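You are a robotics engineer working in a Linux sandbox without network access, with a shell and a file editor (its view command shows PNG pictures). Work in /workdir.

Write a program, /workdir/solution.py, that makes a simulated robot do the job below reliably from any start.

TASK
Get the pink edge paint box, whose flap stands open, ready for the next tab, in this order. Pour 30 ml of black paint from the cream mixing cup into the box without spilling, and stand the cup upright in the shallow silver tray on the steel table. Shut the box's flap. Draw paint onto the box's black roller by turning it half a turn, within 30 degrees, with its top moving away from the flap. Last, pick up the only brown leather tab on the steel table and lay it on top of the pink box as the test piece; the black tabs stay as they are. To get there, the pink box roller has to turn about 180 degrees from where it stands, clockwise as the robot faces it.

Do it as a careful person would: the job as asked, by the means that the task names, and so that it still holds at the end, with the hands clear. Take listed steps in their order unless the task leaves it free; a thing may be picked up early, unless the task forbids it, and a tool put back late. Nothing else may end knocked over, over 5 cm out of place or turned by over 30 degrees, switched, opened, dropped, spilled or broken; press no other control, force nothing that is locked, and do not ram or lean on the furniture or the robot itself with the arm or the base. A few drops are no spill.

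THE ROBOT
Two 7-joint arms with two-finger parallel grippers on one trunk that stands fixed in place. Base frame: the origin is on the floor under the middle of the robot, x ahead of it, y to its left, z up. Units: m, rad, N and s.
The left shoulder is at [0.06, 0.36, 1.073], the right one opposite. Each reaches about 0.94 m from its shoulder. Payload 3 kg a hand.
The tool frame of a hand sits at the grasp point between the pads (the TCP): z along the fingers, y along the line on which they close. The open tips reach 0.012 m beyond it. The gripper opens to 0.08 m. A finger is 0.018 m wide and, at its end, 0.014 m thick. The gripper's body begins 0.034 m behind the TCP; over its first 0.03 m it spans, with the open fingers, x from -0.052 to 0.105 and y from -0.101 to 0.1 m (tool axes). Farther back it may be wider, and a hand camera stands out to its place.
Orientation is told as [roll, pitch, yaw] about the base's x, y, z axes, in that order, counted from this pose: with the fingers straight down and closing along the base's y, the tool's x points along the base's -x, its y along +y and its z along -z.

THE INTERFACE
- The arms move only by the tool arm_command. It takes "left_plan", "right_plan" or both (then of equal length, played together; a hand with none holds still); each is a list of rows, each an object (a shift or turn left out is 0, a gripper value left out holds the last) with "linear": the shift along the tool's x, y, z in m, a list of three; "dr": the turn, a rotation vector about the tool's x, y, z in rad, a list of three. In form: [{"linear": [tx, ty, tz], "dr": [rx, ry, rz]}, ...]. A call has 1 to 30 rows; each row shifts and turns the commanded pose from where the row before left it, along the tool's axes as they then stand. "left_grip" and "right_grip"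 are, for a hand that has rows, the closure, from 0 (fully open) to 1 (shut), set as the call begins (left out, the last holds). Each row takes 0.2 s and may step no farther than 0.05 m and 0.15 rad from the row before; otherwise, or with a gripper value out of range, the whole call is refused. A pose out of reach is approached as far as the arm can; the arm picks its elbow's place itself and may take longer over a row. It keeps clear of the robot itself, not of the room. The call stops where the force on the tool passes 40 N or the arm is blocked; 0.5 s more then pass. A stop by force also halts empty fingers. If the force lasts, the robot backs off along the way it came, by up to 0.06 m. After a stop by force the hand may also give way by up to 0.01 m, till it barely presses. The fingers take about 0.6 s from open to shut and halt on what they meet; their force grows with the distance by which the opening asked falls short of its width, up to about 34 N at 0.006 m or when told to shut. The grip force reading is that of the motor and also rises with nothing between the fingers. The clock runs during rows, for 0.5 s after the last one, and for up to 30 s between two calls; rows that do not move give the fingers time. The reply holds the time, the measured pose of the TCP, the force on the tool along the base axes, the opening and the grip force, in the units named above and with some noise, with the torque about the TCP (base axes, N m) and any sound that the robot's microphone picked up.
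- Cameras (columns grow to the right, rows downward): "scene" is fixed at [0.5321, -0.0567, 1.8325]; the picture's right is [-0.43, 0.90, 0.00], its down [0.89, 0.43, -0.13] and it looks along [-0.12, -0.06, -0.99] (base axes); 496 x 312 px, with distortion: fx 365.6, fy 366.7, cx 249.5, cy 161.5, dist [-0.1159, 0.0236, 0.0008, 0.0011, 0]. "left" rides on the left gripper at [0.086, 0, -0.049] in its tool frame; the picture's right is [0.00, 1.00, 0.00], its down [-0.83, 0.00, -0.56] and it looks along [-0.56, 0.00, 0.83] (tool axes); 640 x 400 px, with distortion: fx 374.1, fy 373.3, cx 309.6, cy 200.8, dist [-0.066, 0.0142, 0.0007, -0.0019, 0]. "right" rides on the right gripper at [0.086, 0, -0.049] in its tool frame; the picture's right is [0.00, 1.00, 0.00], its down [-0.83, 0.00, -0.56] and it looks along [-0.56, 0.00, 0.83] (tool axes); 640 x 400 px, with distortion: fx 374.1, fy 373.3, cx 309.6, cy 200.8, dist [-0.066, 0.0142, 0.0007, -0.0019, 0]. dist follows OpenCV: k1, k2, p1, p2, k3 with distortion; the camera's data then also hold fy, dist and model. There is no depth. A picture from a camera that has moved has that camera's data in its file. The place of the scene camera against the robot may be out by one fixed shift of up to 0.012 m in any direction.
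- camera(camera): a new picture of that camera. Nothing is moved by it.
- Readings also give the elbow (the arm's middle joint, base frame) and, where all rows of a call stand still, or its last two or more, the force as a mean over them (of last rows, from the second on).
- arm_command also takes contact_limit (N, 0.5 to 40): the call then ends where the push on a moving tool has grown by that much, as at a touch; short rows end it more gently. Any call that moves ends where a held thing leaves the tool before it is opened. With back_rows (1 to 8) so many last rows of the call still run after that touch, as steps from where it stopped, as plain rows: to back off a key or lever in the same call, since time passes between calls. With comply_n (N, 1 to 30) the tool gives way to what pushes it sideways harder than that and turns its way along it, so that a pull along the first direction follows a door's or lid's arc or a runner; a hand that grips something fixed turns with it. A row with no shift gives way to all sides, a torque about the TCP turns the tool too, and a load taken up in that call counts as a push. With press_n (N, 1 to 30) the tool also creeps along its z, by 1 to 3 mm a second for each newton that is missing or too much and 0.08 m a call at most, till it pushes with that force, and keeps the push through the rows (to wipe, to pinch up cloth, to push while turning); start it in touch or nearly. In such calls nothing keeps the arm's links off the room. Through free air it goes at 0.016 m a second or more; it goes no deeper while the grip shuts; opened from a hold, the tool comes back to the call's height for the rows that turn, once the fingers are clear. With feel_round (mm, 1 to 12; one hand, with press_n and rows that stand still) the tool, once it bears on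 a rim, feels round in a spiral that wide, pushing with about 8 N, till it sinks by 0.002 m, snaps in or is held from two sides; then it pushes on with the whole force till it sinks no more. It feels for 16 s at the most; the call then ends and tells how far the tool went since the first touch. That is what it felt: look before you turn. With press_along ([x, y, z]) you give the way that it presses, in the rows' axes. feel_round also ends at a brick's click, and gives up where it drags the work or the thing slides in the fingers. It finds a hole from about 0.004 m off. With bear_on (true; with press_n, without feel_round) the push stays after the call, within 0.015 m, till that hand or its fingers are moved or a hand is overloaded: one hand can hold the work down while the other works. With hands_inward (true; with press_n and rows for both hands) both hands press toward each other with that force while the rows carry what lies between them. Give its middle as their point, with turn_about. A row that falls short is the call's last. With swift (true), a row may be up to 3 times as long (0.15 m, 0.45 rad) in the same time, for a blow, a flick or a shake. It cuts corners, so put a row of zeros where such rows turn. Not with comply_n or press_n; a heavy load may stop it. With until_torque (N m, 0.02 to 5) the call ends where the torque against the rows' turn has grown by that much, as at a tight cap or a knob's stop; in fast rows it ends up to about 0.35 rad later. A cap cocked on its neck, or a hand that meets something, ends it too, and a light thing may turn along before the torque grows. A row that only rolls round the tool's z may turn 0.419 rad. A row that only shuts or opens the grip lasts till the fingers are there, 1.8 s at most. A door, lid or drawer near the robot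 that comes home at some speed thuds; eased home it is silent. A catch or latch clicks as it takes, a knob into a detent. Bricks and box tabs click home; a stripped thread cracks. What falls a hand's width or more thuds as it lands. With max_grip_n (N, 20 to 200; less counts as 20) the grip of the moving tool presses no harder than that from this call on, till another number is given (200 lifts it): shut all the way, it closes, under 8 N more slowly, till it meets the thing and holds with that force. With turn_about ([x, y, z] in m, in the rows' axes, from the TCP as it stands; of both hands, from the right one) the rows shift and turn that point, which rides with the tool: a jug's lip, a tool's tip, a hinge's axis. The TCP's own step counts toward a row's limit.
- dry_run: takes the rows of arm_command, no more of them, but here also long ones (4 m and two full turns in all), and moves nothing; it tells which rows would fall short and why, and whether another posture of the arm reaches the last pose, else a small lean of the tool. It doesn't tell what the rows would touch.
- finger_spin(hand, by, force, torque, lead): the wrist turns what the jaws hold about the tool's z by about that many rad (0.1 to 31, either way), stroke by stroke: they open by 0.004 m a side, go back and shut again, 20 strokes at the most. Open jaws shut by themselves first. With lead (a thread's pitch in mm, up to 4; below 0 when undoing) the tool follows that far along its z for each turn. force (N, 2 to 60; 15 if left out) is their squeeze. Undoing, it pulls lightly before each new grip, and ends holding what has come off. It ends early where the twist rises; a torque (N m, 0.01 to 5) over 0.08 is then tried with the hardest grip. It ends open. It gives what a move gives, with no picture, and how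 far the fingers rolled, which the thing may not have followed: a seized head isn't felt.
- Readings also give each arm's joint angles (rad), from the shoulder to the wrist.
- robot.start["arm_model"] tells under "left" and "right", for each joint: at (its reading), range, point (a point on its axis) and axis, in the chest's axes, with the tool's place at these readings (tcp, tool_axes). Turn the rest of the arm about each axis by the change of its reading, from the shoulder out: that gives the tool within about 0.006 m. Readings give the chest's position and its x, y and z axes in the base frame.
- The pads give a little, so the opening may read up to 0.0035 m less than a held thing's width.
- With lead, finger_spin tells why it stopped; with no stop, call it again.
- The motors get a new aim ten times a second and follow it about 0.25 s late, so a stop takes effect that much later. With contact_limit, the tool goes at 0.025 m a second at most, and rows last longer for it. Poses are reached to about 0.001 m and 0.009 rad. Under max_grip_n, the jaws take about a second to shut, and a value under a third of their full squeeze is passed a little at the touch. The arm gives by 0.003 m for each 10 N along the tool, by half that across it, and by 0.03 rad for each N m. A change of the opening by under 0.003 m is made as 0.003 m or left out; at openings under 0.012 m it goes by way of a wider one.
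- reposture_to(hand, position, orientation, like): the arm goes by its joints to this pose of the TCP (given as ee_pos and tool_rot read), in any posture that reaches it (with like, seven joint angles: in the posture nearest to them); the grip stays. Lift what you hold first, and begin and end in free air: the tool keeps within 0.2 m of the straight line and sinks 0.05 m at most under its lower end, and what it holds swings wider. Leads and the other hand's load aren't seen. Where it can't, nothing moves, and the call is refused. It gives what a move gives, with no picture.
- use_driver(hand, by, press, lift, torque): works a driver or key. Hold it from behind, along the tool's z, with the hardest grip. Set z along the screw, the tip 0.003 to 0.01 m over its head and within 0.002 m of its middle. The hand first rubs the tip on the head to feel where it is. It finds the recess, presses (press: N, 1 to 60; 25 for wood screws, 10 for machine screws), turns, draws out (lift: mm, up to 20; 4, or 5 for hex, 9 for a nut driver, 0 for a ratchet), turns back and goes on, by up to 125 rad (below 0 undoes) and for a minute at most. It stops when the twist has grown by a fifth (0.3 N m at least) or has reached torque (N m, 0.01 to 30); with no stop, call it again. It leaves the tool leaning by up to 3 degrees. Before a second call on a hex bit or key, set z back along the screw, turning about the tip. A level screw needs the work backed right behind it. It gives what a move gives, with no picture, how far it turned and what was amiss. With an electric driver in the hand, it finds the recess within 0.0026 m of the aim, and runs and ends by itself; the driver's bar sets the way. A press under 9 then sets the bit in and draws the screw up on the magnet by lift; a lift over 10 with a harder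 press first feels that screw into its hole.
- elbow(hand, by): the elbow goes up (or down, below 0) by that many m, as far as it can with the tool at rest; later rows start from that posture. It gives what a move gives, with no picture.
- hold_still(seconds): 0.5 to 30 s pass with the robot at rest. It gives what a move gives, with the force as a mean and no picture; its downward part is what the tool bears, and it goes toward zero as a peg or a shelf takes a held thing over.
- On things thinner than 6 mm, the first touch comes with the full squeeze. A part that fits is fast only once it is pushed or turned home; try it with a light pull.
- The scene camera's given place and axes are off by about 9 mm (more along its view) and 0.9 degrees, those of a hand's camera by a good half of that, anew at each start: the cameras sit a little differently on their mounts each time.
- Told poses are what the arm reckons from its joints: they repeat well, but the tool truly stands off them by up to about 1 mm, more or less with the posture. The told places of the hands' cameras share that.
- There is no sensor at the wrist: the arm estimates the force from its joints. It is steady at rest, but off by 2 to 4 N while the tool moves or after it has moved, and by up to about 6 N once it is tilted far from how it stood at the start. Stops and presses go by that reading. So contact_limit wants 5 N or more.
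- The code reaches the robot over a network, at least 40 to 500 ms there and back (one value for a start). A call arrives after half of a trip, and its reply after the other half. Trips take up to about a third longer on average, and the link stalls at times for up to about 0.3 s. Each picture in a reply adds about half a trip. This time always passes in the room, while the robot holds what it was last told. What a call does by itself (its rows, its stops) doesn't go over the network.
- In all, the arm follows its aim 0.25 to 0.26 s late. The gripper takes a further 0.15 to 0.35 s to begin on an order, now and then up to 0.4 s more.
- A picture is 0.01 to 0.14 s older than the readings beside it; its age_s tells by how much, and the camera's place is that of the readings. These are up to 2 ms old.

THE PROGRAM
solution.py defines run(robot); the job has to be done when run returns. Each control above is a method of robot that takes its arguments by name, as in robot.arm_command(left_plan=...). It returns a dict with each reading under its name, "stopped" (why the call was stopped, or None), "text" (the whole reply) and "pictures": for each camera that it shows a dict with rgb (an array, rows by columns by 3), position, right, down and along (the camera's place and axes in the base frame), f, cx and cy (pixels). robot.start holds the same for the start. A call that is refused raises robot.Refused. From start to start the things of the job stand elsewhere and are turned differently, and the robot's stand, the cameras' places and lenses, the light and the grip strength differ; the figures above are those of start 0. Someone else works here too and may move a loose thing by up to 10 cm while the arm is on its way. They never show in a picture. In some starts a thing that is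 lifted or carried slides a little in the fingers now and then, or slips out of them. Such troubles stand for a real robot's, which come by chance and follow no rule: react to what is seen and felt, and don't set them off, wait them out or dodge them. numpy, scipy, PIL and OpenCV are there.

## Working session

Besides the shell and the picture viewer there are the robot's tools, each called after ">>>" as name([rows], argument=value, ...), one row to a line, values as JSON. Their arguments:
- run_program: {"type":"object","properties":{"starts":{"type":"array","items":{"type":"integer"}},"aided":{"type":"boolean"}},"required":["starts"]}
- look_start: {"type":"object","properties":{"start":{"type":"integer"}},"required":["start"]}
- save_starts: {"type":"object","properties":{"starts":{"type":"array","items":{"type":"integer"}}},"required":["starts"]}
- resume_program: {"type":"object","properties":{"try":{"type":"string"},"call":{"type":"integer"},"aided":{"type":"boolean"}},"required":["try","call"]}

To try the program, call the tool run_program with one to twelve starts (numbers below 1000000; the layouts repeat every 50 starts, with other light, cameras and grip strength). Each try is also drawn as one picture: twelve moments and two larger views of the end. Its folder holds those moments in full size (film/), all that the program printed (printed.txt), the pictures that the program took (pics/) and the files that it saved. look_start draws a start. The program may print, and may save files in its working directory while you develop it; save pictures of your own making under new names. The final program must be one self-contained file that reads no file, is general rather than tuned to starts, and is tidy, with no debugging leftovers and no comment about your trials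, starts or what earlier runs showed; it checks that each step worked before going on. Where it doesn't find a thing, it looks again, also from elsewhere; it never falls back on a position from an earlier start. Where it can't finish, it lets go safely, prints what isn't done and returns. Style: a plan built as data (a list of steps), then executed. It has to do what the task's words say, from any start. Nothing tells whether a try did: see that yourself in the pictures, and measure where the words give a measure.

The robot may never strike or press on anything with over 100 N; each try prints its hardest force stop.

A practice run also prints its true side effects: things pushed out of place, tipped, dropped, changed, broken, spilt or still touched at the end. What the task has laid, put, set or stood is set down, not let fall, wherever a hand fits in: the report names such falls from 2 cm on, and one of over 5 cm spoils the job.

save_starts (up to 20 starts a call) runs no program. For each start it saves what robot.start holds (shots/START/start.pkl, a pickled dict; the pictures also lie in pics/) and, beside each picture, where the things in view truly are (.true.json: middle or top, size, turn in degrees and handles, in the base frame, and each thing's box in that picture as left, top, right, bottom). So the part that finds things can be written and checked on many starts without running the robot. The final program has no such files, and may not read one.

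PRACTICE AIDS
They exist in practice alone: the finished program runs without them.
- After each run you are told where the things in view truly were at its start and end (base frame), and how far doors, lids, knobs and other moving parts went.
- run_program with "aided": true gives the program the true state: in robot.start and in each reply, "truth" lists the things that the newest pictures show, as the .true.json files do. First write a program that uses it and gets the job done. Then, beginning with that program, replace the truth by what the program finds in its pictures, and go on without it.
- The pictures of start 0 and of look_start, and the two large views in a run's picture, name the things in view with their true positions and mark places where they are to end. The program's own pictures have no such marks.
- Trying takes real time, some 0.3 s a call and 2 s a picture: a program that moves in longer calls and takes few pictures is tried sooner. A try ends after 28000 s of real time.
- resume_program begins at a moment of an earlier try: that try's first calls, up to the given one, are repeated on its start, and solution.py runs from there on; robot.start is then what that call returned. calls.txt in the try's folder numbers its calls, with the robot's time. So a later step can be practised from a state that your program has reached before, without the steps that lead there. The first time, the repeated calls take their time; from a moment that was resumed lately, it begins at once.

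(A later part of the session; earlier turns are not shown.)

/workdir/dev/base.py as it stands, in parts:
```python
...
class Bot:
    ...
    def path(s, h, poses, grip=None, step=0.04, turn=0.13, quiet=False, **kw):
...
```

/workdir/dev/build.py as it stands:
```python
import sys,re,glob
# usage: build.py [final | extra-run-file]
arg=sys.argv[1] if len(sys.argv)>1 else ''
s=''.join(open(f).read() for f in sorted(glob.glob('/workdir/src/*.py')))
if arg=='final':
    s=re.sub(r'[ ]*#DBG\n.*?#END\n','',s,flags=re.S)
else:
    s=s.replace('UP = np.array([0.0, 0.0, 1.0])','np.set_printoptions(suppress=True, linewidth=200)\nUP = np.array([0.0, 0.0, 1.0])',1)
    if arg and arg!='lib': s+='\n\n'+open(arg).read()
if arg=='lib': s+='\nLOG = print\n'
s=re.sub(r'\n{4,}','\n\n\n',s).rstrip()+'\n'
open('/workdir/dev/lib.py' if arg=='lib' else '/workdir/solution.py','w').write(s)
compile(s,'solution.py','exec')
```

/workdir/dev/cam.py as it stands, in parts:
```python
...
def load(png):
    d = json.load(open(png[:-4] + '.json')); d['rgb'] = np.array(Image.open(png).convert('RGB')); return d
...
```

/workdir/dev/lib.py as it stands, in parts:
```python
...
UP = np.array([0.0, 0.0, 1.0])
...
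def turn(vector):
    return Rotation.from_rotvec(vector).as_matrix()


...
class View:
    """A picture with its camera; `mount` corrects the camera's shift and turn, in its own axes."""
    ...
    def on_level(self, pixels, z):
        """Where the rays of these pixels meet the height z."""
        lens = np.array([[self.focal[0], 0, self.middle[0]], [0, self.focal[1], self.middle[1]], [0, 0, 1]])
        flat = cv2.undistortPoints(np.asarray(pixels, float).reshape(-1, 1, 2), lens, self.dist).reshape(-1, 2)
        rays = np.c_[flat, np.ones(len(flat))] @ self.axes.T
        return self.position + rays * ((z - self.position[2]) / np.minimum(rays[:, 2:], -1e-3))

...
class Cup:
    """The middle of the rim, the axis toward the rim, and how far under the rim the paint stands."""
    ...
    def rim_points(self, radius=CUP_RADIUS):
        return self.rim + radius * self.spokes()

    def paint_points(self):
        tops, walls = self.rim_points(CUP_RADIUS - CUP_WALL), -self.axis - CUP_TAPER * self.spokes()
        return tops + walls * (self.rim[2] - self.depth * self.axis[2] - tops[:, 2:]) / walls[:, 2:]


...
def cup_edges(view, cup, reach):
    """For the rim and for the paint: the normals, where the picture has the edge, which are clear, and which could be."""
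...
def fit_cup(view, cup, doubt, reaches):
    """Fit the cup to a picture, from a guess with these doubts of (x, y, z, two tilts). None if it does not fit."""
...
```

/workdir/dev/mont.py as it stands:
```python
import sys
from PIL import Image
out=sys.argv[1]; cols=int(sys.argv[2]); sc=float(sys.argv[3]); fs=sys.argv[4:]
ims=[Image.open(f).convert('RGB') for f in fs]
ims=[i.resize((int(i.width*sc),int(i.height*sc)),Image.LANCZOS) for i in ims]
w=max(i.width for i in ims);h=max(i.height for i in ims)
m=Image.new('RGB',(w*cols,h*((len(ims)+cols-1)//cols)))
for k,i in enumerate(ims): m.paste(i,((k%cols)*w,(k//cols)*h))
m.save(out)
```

```bash
cd /workdir && ls runs/013_start0 runs/013_start0/pics | tr '\n' ' '; cut -c1-190 runs/013_start0/log.txt; python dev/mont.py tmp/m.png 3 0.8 $(ls runs/013_start0/pics/*right.png | tail -9 | head -6)
```

```text
runs/013_start0: calls.txt film film.png log.txt pics printed.txt solution.py  runs/013_start0/pics: 000_left.json 000_left.png 000_right.json 000_right.png 000_scene.json 000_scene.png 002_scene.json 002_scene.png 004_left.json 004_left.png 007_left.json 007_left.png 009_left.json 009_left.png 012_left.json 012_left.png 016_right.json 016_right.png 018_right.json 018_right.png 021_right.json 021_right.png 023_right.json 023_right.png 024_scene.json 024_scene.png 026_right.json 026_right.png 029_right.json 029_right.png 031_scene.json 031_scene.png 033_right.json 033_right.png 036_right.json 036_right.png 039_right.json 039_right.png 043_right.json 043_right.png 047_right.json 047_right.png 049_left.json 049_left.png 061_right.json 061_right.png 064_left.json 064_left.png 075_right.json 075_right.png 077_right.json 077_right.png 080_right.json 080_right.png 084_right.json 084_right.png 087_left.json 087_left.png 097_right.json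 097_right.png 100_right.json 100_right.png 102_right.json 102_right.png STEP find the box with the left hand's camera
r t=2.4 [ 0.45 -0.45  1.12] az 180 ln 0.0 err [1.5 0.5 0.5] 0.0 F [0.6, -0.2, -0.5] op 0.0802 q [-0.08 -0.49 -0.12  2.43 -0.06  1.2  -0.17] 
l t=6.5 [ 0.4395 -0.2377  1.0218] az 180 ln 30.0 err [1.7 0.8 0.3] 0.3 F [-0.9, -1.0, -0.6] op 0.0802 q [0.71 0.88 0.35 0.9  0.16 1.7  0.97] 
l t=9.3 [ 0.4082 -0.1451  0.9272] az 165 ln 10.0 err [ 0.1 -1.  -0.9] 0.3 F [1.2, -0.3, 1.6] op 0.0802 q [ 0.66  0.45  0.31  1.83 -0.02  1.01  0.7 ] 
l t=12.8 [ 0.4738 -0.1202  0.9728] az 90 ln 10.0 err [-0.8 -0.7 -0.3] 0.2 F [-0.8, 0.2, 0.0] op 0.0802 q [ 0.52  0.47  0.43  1.7  -0.32  1.17 -0.5 ] 
l t=16.2 [ 0.4118 -0.1057  0.9651] az 15 ln 15.0 err [-0.3 -0.4  0.2] 0.2 F [-0.1, -1.0, 0.0] op 0.0802 q [ 0.39  0.24  0.6   2.11 -0.54  0.81 -1.54] 
  box [ 0.4105 -0.1451  0.808 ] -4.8 mount [ 1.9 -4.4  2.9 -1.7  0.2 -1.9] fit 0.89 TRUE err [ 0.5 -1.1 20. ] yaw -95.0 tilt 0
l t=19.7 [0.4935 0.1647 1.1422] az 75 ln -15.0 err [-0.6 -0.   0.3] 0.3 F [-1.0, -0.8, 0.4] op 0.0802 q [ 0.04 -0.29  0.25  2.2   0.36  1.23 -1.66] 
STEP find the box with the right hand's camera
r t=23.2 [ 0.4384 -0.0651  1.0218] az 180 ln 30.0 err [-0.  -0.9  0.5] 0.3 F [-3.1, 0.5, -0.6] op 0.0802 q [0.25 0.12 0.32 2.03 0.24 1.45 0.49] 
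r t=26.0 [ 0.4223 -0.1391  0.9264] az 200 ln 20.0 err [-0.5  0.8 -0.9] 0.2 F [-2.1, 0.5, -0.2] op 0.0802 q [0.23 0.05 0.3  2.38 0.05 1.07 0.15] 
r t=29.4 [ 0.3483 -0.1561  0.9745] az 270 ln 15.0 err [-0.3 -0.1  0.6] 0.3 F [-0.8, 0.4, 0.1] op 0.0802 q [ 0.4  -0.38  0.31  2.7  -0.11  0.97 -0.83] 
r t=33.0 [ 0.4881 -0.1989  0.961 ] az 350 ln -10.0 err [-0.1  0.2  0.2] 0.3 F [-1.5, -0.8, -0.3] op 0.0802 q [ 0.51 -0.03 -0.18  2.39  0.1   0.94 -2.7 ] 
  box [ 0.4102 -0.1443  0.808 ] -4.5 mount [-1.1  0.4 -0.7 -0.9  4.4 -5.5] fit 0.97 TRUE err [ 0.2 -0.3 20. ] yaw -95.0 tilt 0
STEP pick up the cup
r t=37.2 [ 0.8694 -0.3218  1.0348] az 350 ln 15.0 err [-0.1 -1.  -0.6] 0.2 F [-0.8, -1.2, 0.0] op 0.0802 q [ 0.2   0.79 -0.24  1.07  0.13  1.04 -2.96] 
r t=41.8 [ 0.2634 -0.0428  1.0348] az 350 ln 15.0 err [-1.  -0.1 -2.3] 0.3 F [-0.7, -0.7, 0.8] op 0.0802 q [ 0.88 -0.54  0.22  2.73 -0.19  0.86 -1.78] 
r t=45.4 [ 0.45 -0.45  1.12] az 350 ln 0.0 err [-0.1  0.8 -0.7] 0.5 F [-1.6, 0.8, 0.5] op 0.0802 q [ 0.58 -0.64 -0.68  2.41 -0.4   1.28 -2.84] 
r t=48.9 [ 0.6084 -0.2198  1.0348] az 350 ln 15.0 err [-0.2 -1.1 -0.2] 0.3 F [-0.1, -1.3, 0.0] op 0.0802 q [ 0.84 -0.01 -0.58  2.25 -0.19  0.68 -2.57] 
  cup fit [0.89 0.97] seen [84, 68] x [-0.6  0.3  1.3 -1.   2.1  4.8] ml 79.9
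r t=51.8 [ 0.5832 -0.2075  0.8899] az 350 ln 35.0 err [ 0.2 -0.7 -0.9] 0.3 F [-1.0, -1.2, 2.4] op 0.0802 q [ 1.3   0.5  -1.12  2.44 -1.02 -0.18 -1.56] 
  cup fit [0.95 0.98] seen [95, 120] x [ 0.1 -0.4  0.9 -4.2 -3.3 -0.2] ml 80.0
  cup [ 0.5844 -0.2077  0.8413] TRUE err [ 0.4 -0.7 46.3] yaw 48.0 tilt 0 hover TRUE err [-0.5 -0.  45.9] yaw 48.0 tilt 0
r t=53.3 [ 0.5823 -0.2068  0.8645] az 350 ln 35.0 err [ 0.6 -0.2 -0.2] 0.3 F [0.6, -2.0, 1.7] op 0.0802 q [ 1.3   0.63 -1.12  2.42 -0.97 -0.27 -1.52] 
r t=55.4 [ 0.5823 -0.2068  0.8295] az 350 ln 35.0 err [ 0.4 -0.8 -1. ] 0.3 F [-1.4, -2.6, 0.7] op 0.0802 q [ 1.28  0.78 -1.09  2.4  -0.89 -0.37 -1.49] 
  cup fit [0.95 0.97] seen [56, 89] x [ 0.1  0.3 -0.2 -1.  -1.9  0. ] ml 79.9
r t=58.2 [ 0.5825 -0.2071  0.8291] az 350 ln 35.0 err [-0.1  0.2  0.2] 0.2 F [-1.4, -0.2, 0.8] op 0.0665 q [ 1.29  0.78 -1.09  2.4  -0.89 -0.37 -1.49] 
r t=60.6 [ 0.5824 -0.207   0.9392] az 350 ln 35.0 err [ 0.2  0.1 -0.6] 0.2 F [-0.1, -2.3, 0.2] op 0.0657 q [ 1.33  0.23 -1.13  2.45 -1.06  0.05 -1.65] 
  cup fit [0.91 0.57] seen [64, 120] x [ 0.9 -0.1 -4.6 22.9 11.2 -0.2] ml 80.5
  held [ 5.5 -0.4 -4.4] lean 35.64 side 1.12 depth 55.63 ml 80.45 TRUE err [-1.6  1.  -4.7] yaw 45.0 tilt 1
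STEP pour 30 ml into the box
r t=62.7 [ 0.5682 -0.1444  0.9413] az 350 ln 35.6 err [0.8 0.2 0.1] 0.2 F [0.4, -3.3, 0.1] op 0.0657 q [ 1.41  0.22 -1.06  2.42 -1.03  0.16 -1.56] 
r t=64.5 [ 0.5685 -0.1443  0.9413] az 350 ln 35.6 err [-0.2  0.5  0.1] 0.2 F [0.6, -2.3, -0.9] op 0.0657 q [ 1.41  0.22 -1.06  2.42 -1.03  0.16 -1.56] 
  cup fit [0.91 0.63] seen [64, 120] x [ 0.2 -0.1 -0.  -1.6 -0.5  0. ] ml 80.4
  held [ 5.7 -0.3 -4.2] lean 35.60 side 1.04 depth 55.65 ml 80.40 TRUE err [-1.4  1.1 -4.9] yaw 45.0 tilt 1
r t=68.6 [ 0.4206 -0.1083  0.959 ] az 356 ln -12.7 err [-0.   0.   0.6] 0.3 F [-1.6, -1.3, -2.6] op 0.0657 q [ 1.36 -0.09 -0.79  2.43  0.08  0.96 -2.54] 
  box again [ 0.4103 -0.1465  0.808 ] -4.8 fit 0.91 TRUE err [ 0.3 -2.5 20. ] yaw -95.0 tilt 0
r t=71.3 [ 0.3724 -0.1066  0.8886] az 355 ln -15.7 err [0.1 0.3 0. ] 0.2 F [-0.8, 0.4, 0.4] op 0.0657 q [ 1.38  0.01 -0.75  2.57  0.26  0.8  -2.63] 
r t=72.9 [ 0.3747 -0.1067  0.883 ] az 355 ln -20.7 err [ 0.  0. -0.] 0.2 F [-2.3, -0.6, -0.4] op 0.0657 q [ 1.36  0.08 -0.75  2.51  0.36  0.89 -2.73] 
r t=77.6 [ 0.3795 -0.1071  0.887 ] az 355 ln -30.0 err [-0.5  0.4  0.7] 0.3 F [-1.7, 0.8, -0.2] op 0.0657 q [ 1.34  0.19 -0.79  2.39  0.48  1.12 -2.85] 
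r t=83.4 [ 0.3793 -0.107   0.8873] az 355 ln -30.0 err [-0.3 -0.   0.3] 0.3 F [-2.1, 0.9, 0.0] op 0.0657 q [ 1.34  0.19 -0.79  2.39  0.48  1.12 -2.85] 
  tilt 65.58 onset 60.32 TRUE err [-4.8  0.1 -1.1] yaw 68.0 tilt 65
r t=87.0 [ 0.3724 -0.1066  0.8886] az 355 ln -15.7 err [-0.1  0.4  0.1] 0.2 F [-1.9, -1.1, -1.8] op 0.0657 q [ 1.42  0.01 -0.78  2.57  0.26  0.79 -2.63] 
r t=91.7 [ 0.5684 -0.1441  0.9413] az 350 ln 35.6 err [-0.   0.1  0.5] 0.3 F [-0.7, -2.7, 2.0] op 0.0657 q [ 1.35  0.2  -0.99  2.42 -1.07  0.18 -1.54] 
r t=93.5 [ 0.5684 -0.1441  0.9415] az 350 ln 35.6 err [-0.1  0.1 -0. ] 0.2 F [-1.6, -2.4, 0.3] op 0.0657 q [ 1.35  0.2  -1.    2.42 -1.09  0.18 -1.52] 
  cup fit [0.89 0.66] seen [64, 120] x [  0.4  -0.2  -0.   -0.1 -10.3   5.6] ml 65.4
  held [ 6.  -0.2 -3.9] lean 35.01 side 1.13 depth 61.21 ml 65.41 TRUE err [-0.4  0.6 -4.8] yaw 44.0 tilt 2
  poured 15.00 of 80.4, wanted 24.00, extra 2.04
r t=97.9 [ 0.4213 -0.1105  0.9603] az 355 ln -15.0 err [-0.3 -0.7 -0.6] 0.4 F [0.8, -0.3, 0.2] op 0.0657 q [ 1.31 -0.08 -0.75  2.41  0.12  1.   -2.58] 
  box again [ 0.4101 -0.1467  0.808 ] -4.7 fit 0.94 TRUE err [ 0.1 -2.7 20. ] yaw -95.0 tilt 0
r t=100.7 [ 0.3727 -0.1067  0.8899] az 355 ln -18.0 err [-0.1 -0.7 -0.1] 0.2 F [-2.0, -0.1, -1.8] op 0.0657 q [ 1.33  0.03 -0.71  2.54  0.3   0.84 -2.67] 
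r t=102.4 [ 0.3759 -0.1069  0.885 ] az 355 ln -24.5 err [-0.   0.5 -0.4] 0.1 F [-3.7, 0.1, -0.8] op 0.0657 q [ 1.29  0.12 -0.7   2.46  0.4   0.98 -2.77] 
r t=106.3 [ 0.3804 -0.1073  0.8882] az 355 ln -32.6 err [-0.2 -0.8 -0.5] 0.2 F [-3.1, -0.3, -0.1] op 0.0657 q [ 1.29  0.22 -0.75  2.36  0.5   1.18 -2.88] 
r t=112.1 [ 0.3803 -0.1076  0.888 ] az 355 ln -32.6 err [-0.2 -0.5 -0.3] 0.3 F [-3.1, -0.4, -0.1] op 0.0657 q [ 1.29  0.22 -0.75  2.36  0.5   1.18 -2.88] 
  tilt 67.62 onset 63.54 TRUE err [-5.1  0.7 -1.3] yaw 69.0 tilt 68
r t=115.6 [ 0.3727 -0.1067  0.8899] az 355 ln -18.0 err [-0.1  0.4 -0.2] 0.4 F [-0.8, 1.4, -0.9] op 0.0657 q [ 1.37  0.03 -0.75  2.54  0.3   0.85 -2.66] 
r t=120.8 [ 0.5684 -0.144   0.9415] az 350 ln 35.6 err [ 0.  -0.2  0.2] 0.3 F [-0.8, -2.1, 0.1] op 0.0657 q [ 1.32  0.19 -0.97  2.41 -1.11  0.18 -1.51] 
r t=122.5 [ 0.5684 -0.1441  0.9416] az 350 ln 35.6 err [ 0.1 -0.4 -0.1] 0.3 F [-1.4, -1.9, 0.8] op 0.0657 q [ 1.32  0.19 -0.97  2.41 -1.1   0.19 -1.51] 
  cup fit [0.91 0.45] seen [64, 120] x [-0.1  0.1  0.3 -3.7  8.5  2.8] ml 57.9
r t=124.8 [ 0.5684 -0.1443  0.9416] az 350 ln 35.6 err [ 0.1 -0.2 -0.1] 0.3 F [-1.5, -2.2, 0.7] op 0.0657 q [ 1.32  0.19 -0.97  2.41 -1.1   0.19 -1.51] 
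  cup fit [0.91 0.47] seen [64, 120] x [-0.1  0.2  0.3 -4.3  8.   2.9] ml 57.8
r t=127.2 [ 0.5685 -0.1444  0.9415] az 350 ln 35.6 err [0.  0.1 0.3] 0.2 F [0.5, -0.4, 0.6] op 0.0657 q [ 1.32  0.19 -0.97  2.41 -1.1   0.18 -1.52] 
  cup fit [0.92 0.5 ] seen [64, 120] x [-0.1  0.1  0.3 -0.1  5.   2.8] ml 58.0
r t=129.6 [ 0.5685 -0.1443  0.9416] az 350 ln 35.6 err [0.  0.  0.2] 0.2 F [0.8, -0.5, 0.8] op 0.0657 q [ 1.32  0.19 -0.97  2.41 -1.1   0.18 -1.52] 
STEP pour 30 ml into the box
r t=130.5 [ 0.5675 -0.1464  0.9413] az 350 ln 35.0 err [-0.2  0.3  0.2] 0.4 F [-0.3, -1.4, 1.5] op 0.0657 q [ 1.31  0.18 -0.96  2.42 -1.07  0.19 -1.54] 
r t=132.3 [ 0.5674 -0.1463  0.9414] az 350 ln 35.0 err [-0.2  0.2 -0.1] 0.3 F [-0.2, -1.2, -0.2] op 0.0657 q [ 1.31  0.18 -0.96  2.42 -1.08  0.18 -1.55] 
  cup fit [0.91 0.61] seen [64, 120] x [-0.1  0.2  0.5 -1.5  2.8  3.6] ml 55.9
  held [ 6.2 -0.3 -4.4] lean 35.16 side 1.02 depth 64.84 ml 55.88 TRUE err [-1.2  0.6 -4.5] yaw 44.0 tilt 1
r t=136.6 [ 0.4208 -0.1108  0.9599] az 355 ln -14.8 err [ 0.2 -0.   0.8] 0.1 F [-0.6, 0.6, -2.0] op 0.0657 q [ 1.28 -0.07 -0.72  2.41  0.13  1.   -2.58] 
  box again [ 0.4102 -0.1466  0.808 ] -4.7 fit 0.94 TRUE err [ 0.2 -2.6 20. ] yaw -95.0 tilt 0
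r t=139.3 [ 0.3724 -0.1067  0.8895] az 355 ln -17.8 err [ 0.3 -0.   0.4] 0.4 F [-1.9, -0.9, 0.6] op 0.0657 q [ 1.3   0.02 -0.68  2.55  0.28  0.84 -2.65] 
r t=141.3 [ 0.3767 -0.107   0.8855] az 355 ln -26.5 err [0.2 0.3 0.7] 0.1 F [-1.5, 0.8, -0.7] op 0.0657 q [ 1.25  0.13 -0.67  2.44  0.42  1.03 -2.79] 
r t=144.0 [ 0.3796 -0.1073  0.8877] az 355 ln -31.8 err [ 0.2  0.4 -0.5] 0.3 F [-0.2, 0.0, 0.9] op 0.0657 q [ 1.26  0.21 -0.72  2.37  0.48  1.16 -2.85] 
r t=149.8 [ 0.3797 -0.1071  0.8875] az 355 ln -31.8 err [-0.2 -0.1 -0.1] 0.3 F [-1.1, 0.0, 0.6] op 0.0657 q [ 1.26  0.21 -0.72  2.37  0.48  1.16 -2.85] 
  tilt 66.99 onset 65.70 TRUE err [-5.1  0.6 -0.6] yaw 68.0 tilt 67
r t=153.6 [ 0.3724 -0.1067  0.8895] az 355 ln -17.8 err [ 0.2  0.3 -0.2] 0.6 F [-1.5, -0.7, -2.1] op 0.0657 q [ 1.33  0.03 -0.71  2.55  0.3   0.84 -2.68] 
r t=158.5 [ 0.5673 -0.1462  0.9414] az 350 ln 35.0 err [-0.5 -0.3  0.2] 0.4 F [-1.2, 0.1, 1.4] op 0.0657 q [ 1.27  0.18 -0.92  2.42 -1.11  0.2  -1.52] 
r t=160.3 [ 0.5671 -0.1463  0.9415] az 350 ln 35.0 err [-0.3 -0.5  0. ] 0.3 F [-1.1, -0.3, 1.9] op 0.0657 q [ 1.27  0.17 -0.92  2.42 -1.11  0.2  -1.52] 
  cup fit [0.91 0.38] seen [64, 120] x [ 0.2 -0.1 -0.3 -2.6 -4.1 -1.5] ml 59.8
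r t=162.5 [ 0.567  -0.1465  0.9415] az 350 ln 35.0 err [-0.1 -0.2 -0.2] 0.3 F [-1.1, -0.6, -0.1] op 0.0657 q [ 1.27  0.17 -0.92  2.42 -1.11  0.2  -1.52] 
  cup fit [0.91 0.44] seen [64, 120] x [ 0.1 -0.2 -0.3 -1.5 -2.4 -1.1] ml 58.7
r t=164.8 [ 0.567  -0.1466  0.9414] az 350 ln 35.0 err [-0.1 -0.1 -0.1] 0.3 F [-1.3, -0.5, -0.2] op 0.0657 q [ 1.27  0.17 -0.92  2.42 -1.11  0.2  -1.52] 
  cup fit [0.89 0.48] seen [64, 120] x [ 0.1 -0.2 -0.3  0.4 -2.3 -1.3] ml 59.2
r t=167.1 [ 0.5669 -0.1466  0.9414] az 350 ln 35.0 err [-0.1  0.1  0.1] 0.2 F [-0.1, -1.7, 1.2] op 0.0657 q [ 1.26  0.17 -0.92  2.42 -1.1   0.2  -1.53] 
```

View /workdir/tmp/m.png

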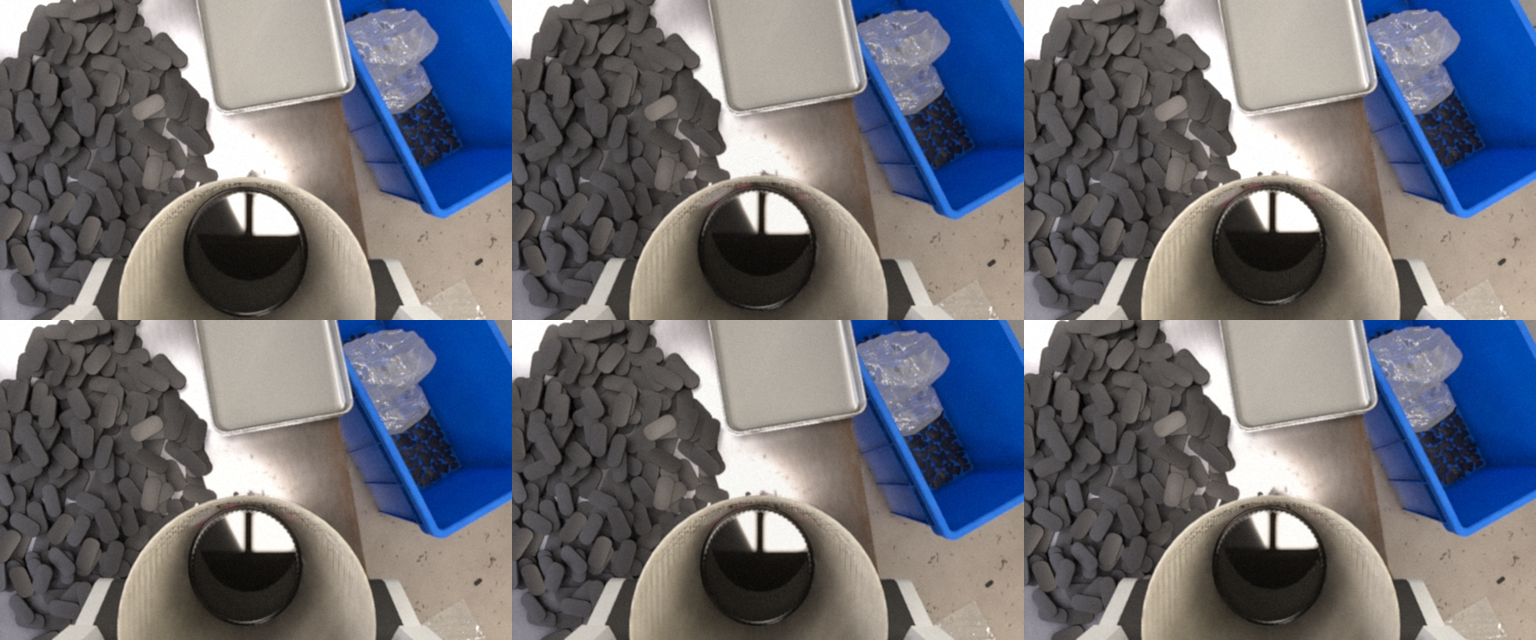

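```bash
cd /workdir && python - <<'E'
from PIL import Image
fs=['039','043','061','075','084','097']
m=Image.new('RGB',(1620,1280))
for k,f in enumerate(fs):
    i=Image.open(f'runs/013_start0/pics/{f}_right.png').crop((130,200,490,400)); i=i.resize((765,425),Image.BICUBIC); m.paste(i,((k%2)*770,(k//2)*427))
m.crop((0,0,1540,1280)).save('tmp/m.png')
E
```

```text
(no output)
```

View /workdir/tmp/m.png

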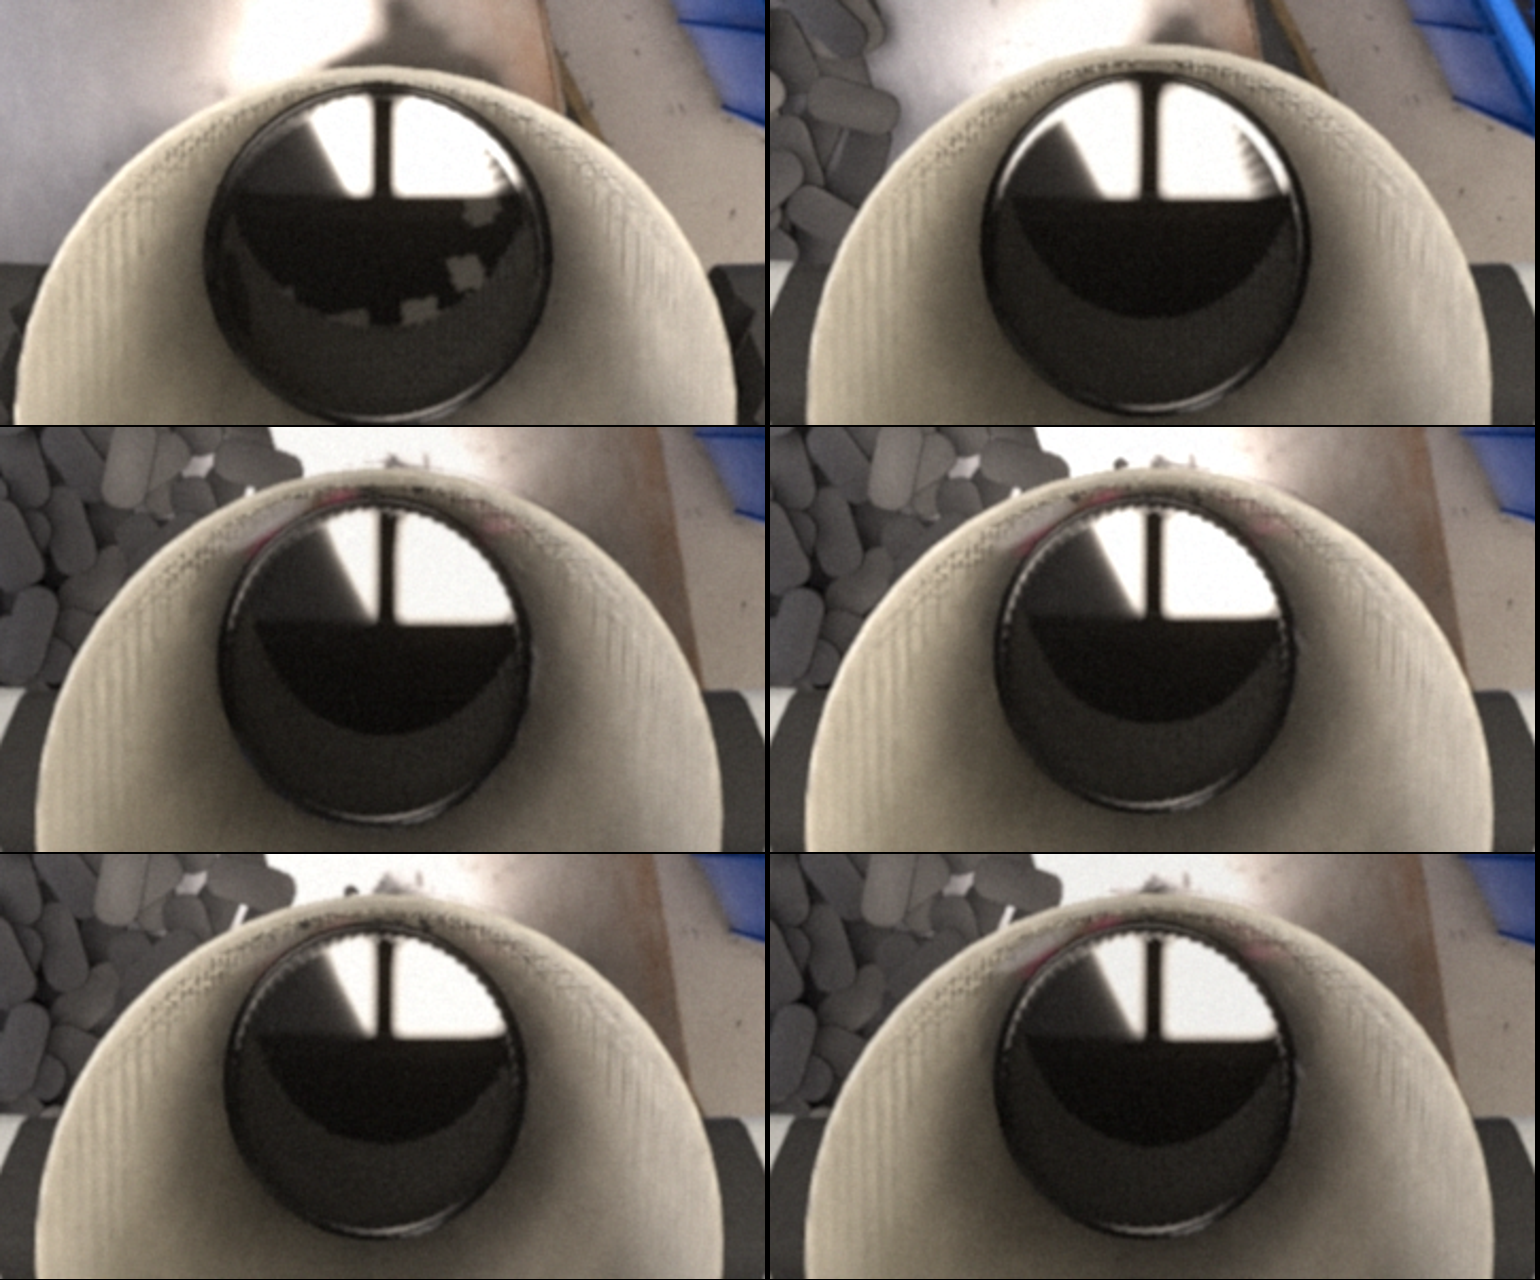

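```bash
cd /workdir && python dev/build.py lib && cat > dev/t3.py <<'E'
import sys,glob,json,time,pickle; sys.path.insert(0,'dev')
from lib import *
from cam import load
m=np.array([-1.1,0.4,-0.7,-0.9,4.4,-5.5])/1000
V={k:View(load(f'runs/013_start0/pics/{k}_right.png'),m) for k in ('039','043','047','061','075','084','097')}
c=fit_cup(V['039'],Cup(np.array([.5835,-.207,.8409]),UP,.0557),[.005,.005,.003,.01,.01],(14,9,6,4))
v0=V['039']; rel=v0.axes.T@(c.rim-v0.position); ax=v0.axes.T@c.axis
for k,d in (('039',.0557),('043',.0557),('047',.0557),('061',.0612),('075',.064),('084',.064),('097',.064)):
    v=V[k]; cc=Cup(v.position+v.axes@rel,v.axes@ax,d)
    out=k
    for pts,z,e in zip((cc.rim_points(),cc.paint_points()),(cc.rim[2],cc.rim[2]-d),cup_edges(v,cc,13)):
        P=(v.on_level(e[1][e[2]],z)-cc.rim)@turn(UP*math.radians(-10))
        r=least_squares(lambda x:(np.hypot((P[:,0]-x[0])/x[2],(P[:,1]-x[1])/x[3])-1)*30,[0,0,.03,.03],loss='cauchy',f_scale=.1,x_scale=.001)
        out+=f' | c {(1000*r.x[:2]).round(2)} rx {1000*r.x[2]:.2f} ry {1000*r.x[3]:.2f} front {1000*(r.x[0]+r.x[2]):.2f} med {np.median(abs(r.fun)):.3f} nominal {1000*np.linalg.norm(pts[0]-pts.mean(0)):.2f}'
    print(out)
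E
python dev/t3.py
```

```text
  cup fit [0.95 0.97] seen [56, 89] x [ 0.   0.3 -0.3 -5.1 -5.   0.1] ml 79.9
039 | c [-0.02 -0.02] rx 36.01 ry 36.03 front 35.99 med 0.025 nominal 36.00 | c [ 0.32 -0.22] rx 29.64 ry 29.46 front 29.96 med 0.057 nominal 29.54
043 | c [ 2.27 -0.44] rx 35.93 ry 34.09 front 38.19 med 0.022 nominal 36.00 | c [2.18 0.07] rx 29.54 ry 27.91 front 31.72 med 0.075 nominal 29.54
047 | c [ 2.44 -0.39] rx 35.78 ry 34.08 front 38.21 med 0.021 nominal 36.00 | c [2.58 0.34] rx 29.61 ry 27.89 front 32.19 med 0.057 nominal 29.54
061 | c [ 2.73 -0.38] rx 35.82 ry 34.19 front 38.55 med 0.021 nominal 36.00 | c [3.28 0.7 ] rx 30.00 ry 27.59 front 33.29 med 0.109 nominal 29.04
075 | c [ 2.73 -0.45] rx 35.89 ry 34.26 front 38.63 med 0.017 nominal 36.00 | c [3.64 0.27] rx 28.94 ry 27.21 front 32.58 med 0.117 nominal 28.80
084 | c [ 2.53 -0.39] rx 36.14 ry 34.24 front 38.67 med 0.016 nominal 36.00 | c [2.79 0.43] rx 28.82 ry 27.21 front 31.61 med 0.090 nominal 28.81
097 | c [ 2.66 -0.43] rx 36.08 ry 34.28 front 38.74 med 0.012 nominal 36.00 | c [3.16 0.18] rx 28.74 ry 27.28 front 31.90 med 0.133 nominal 28.80
```

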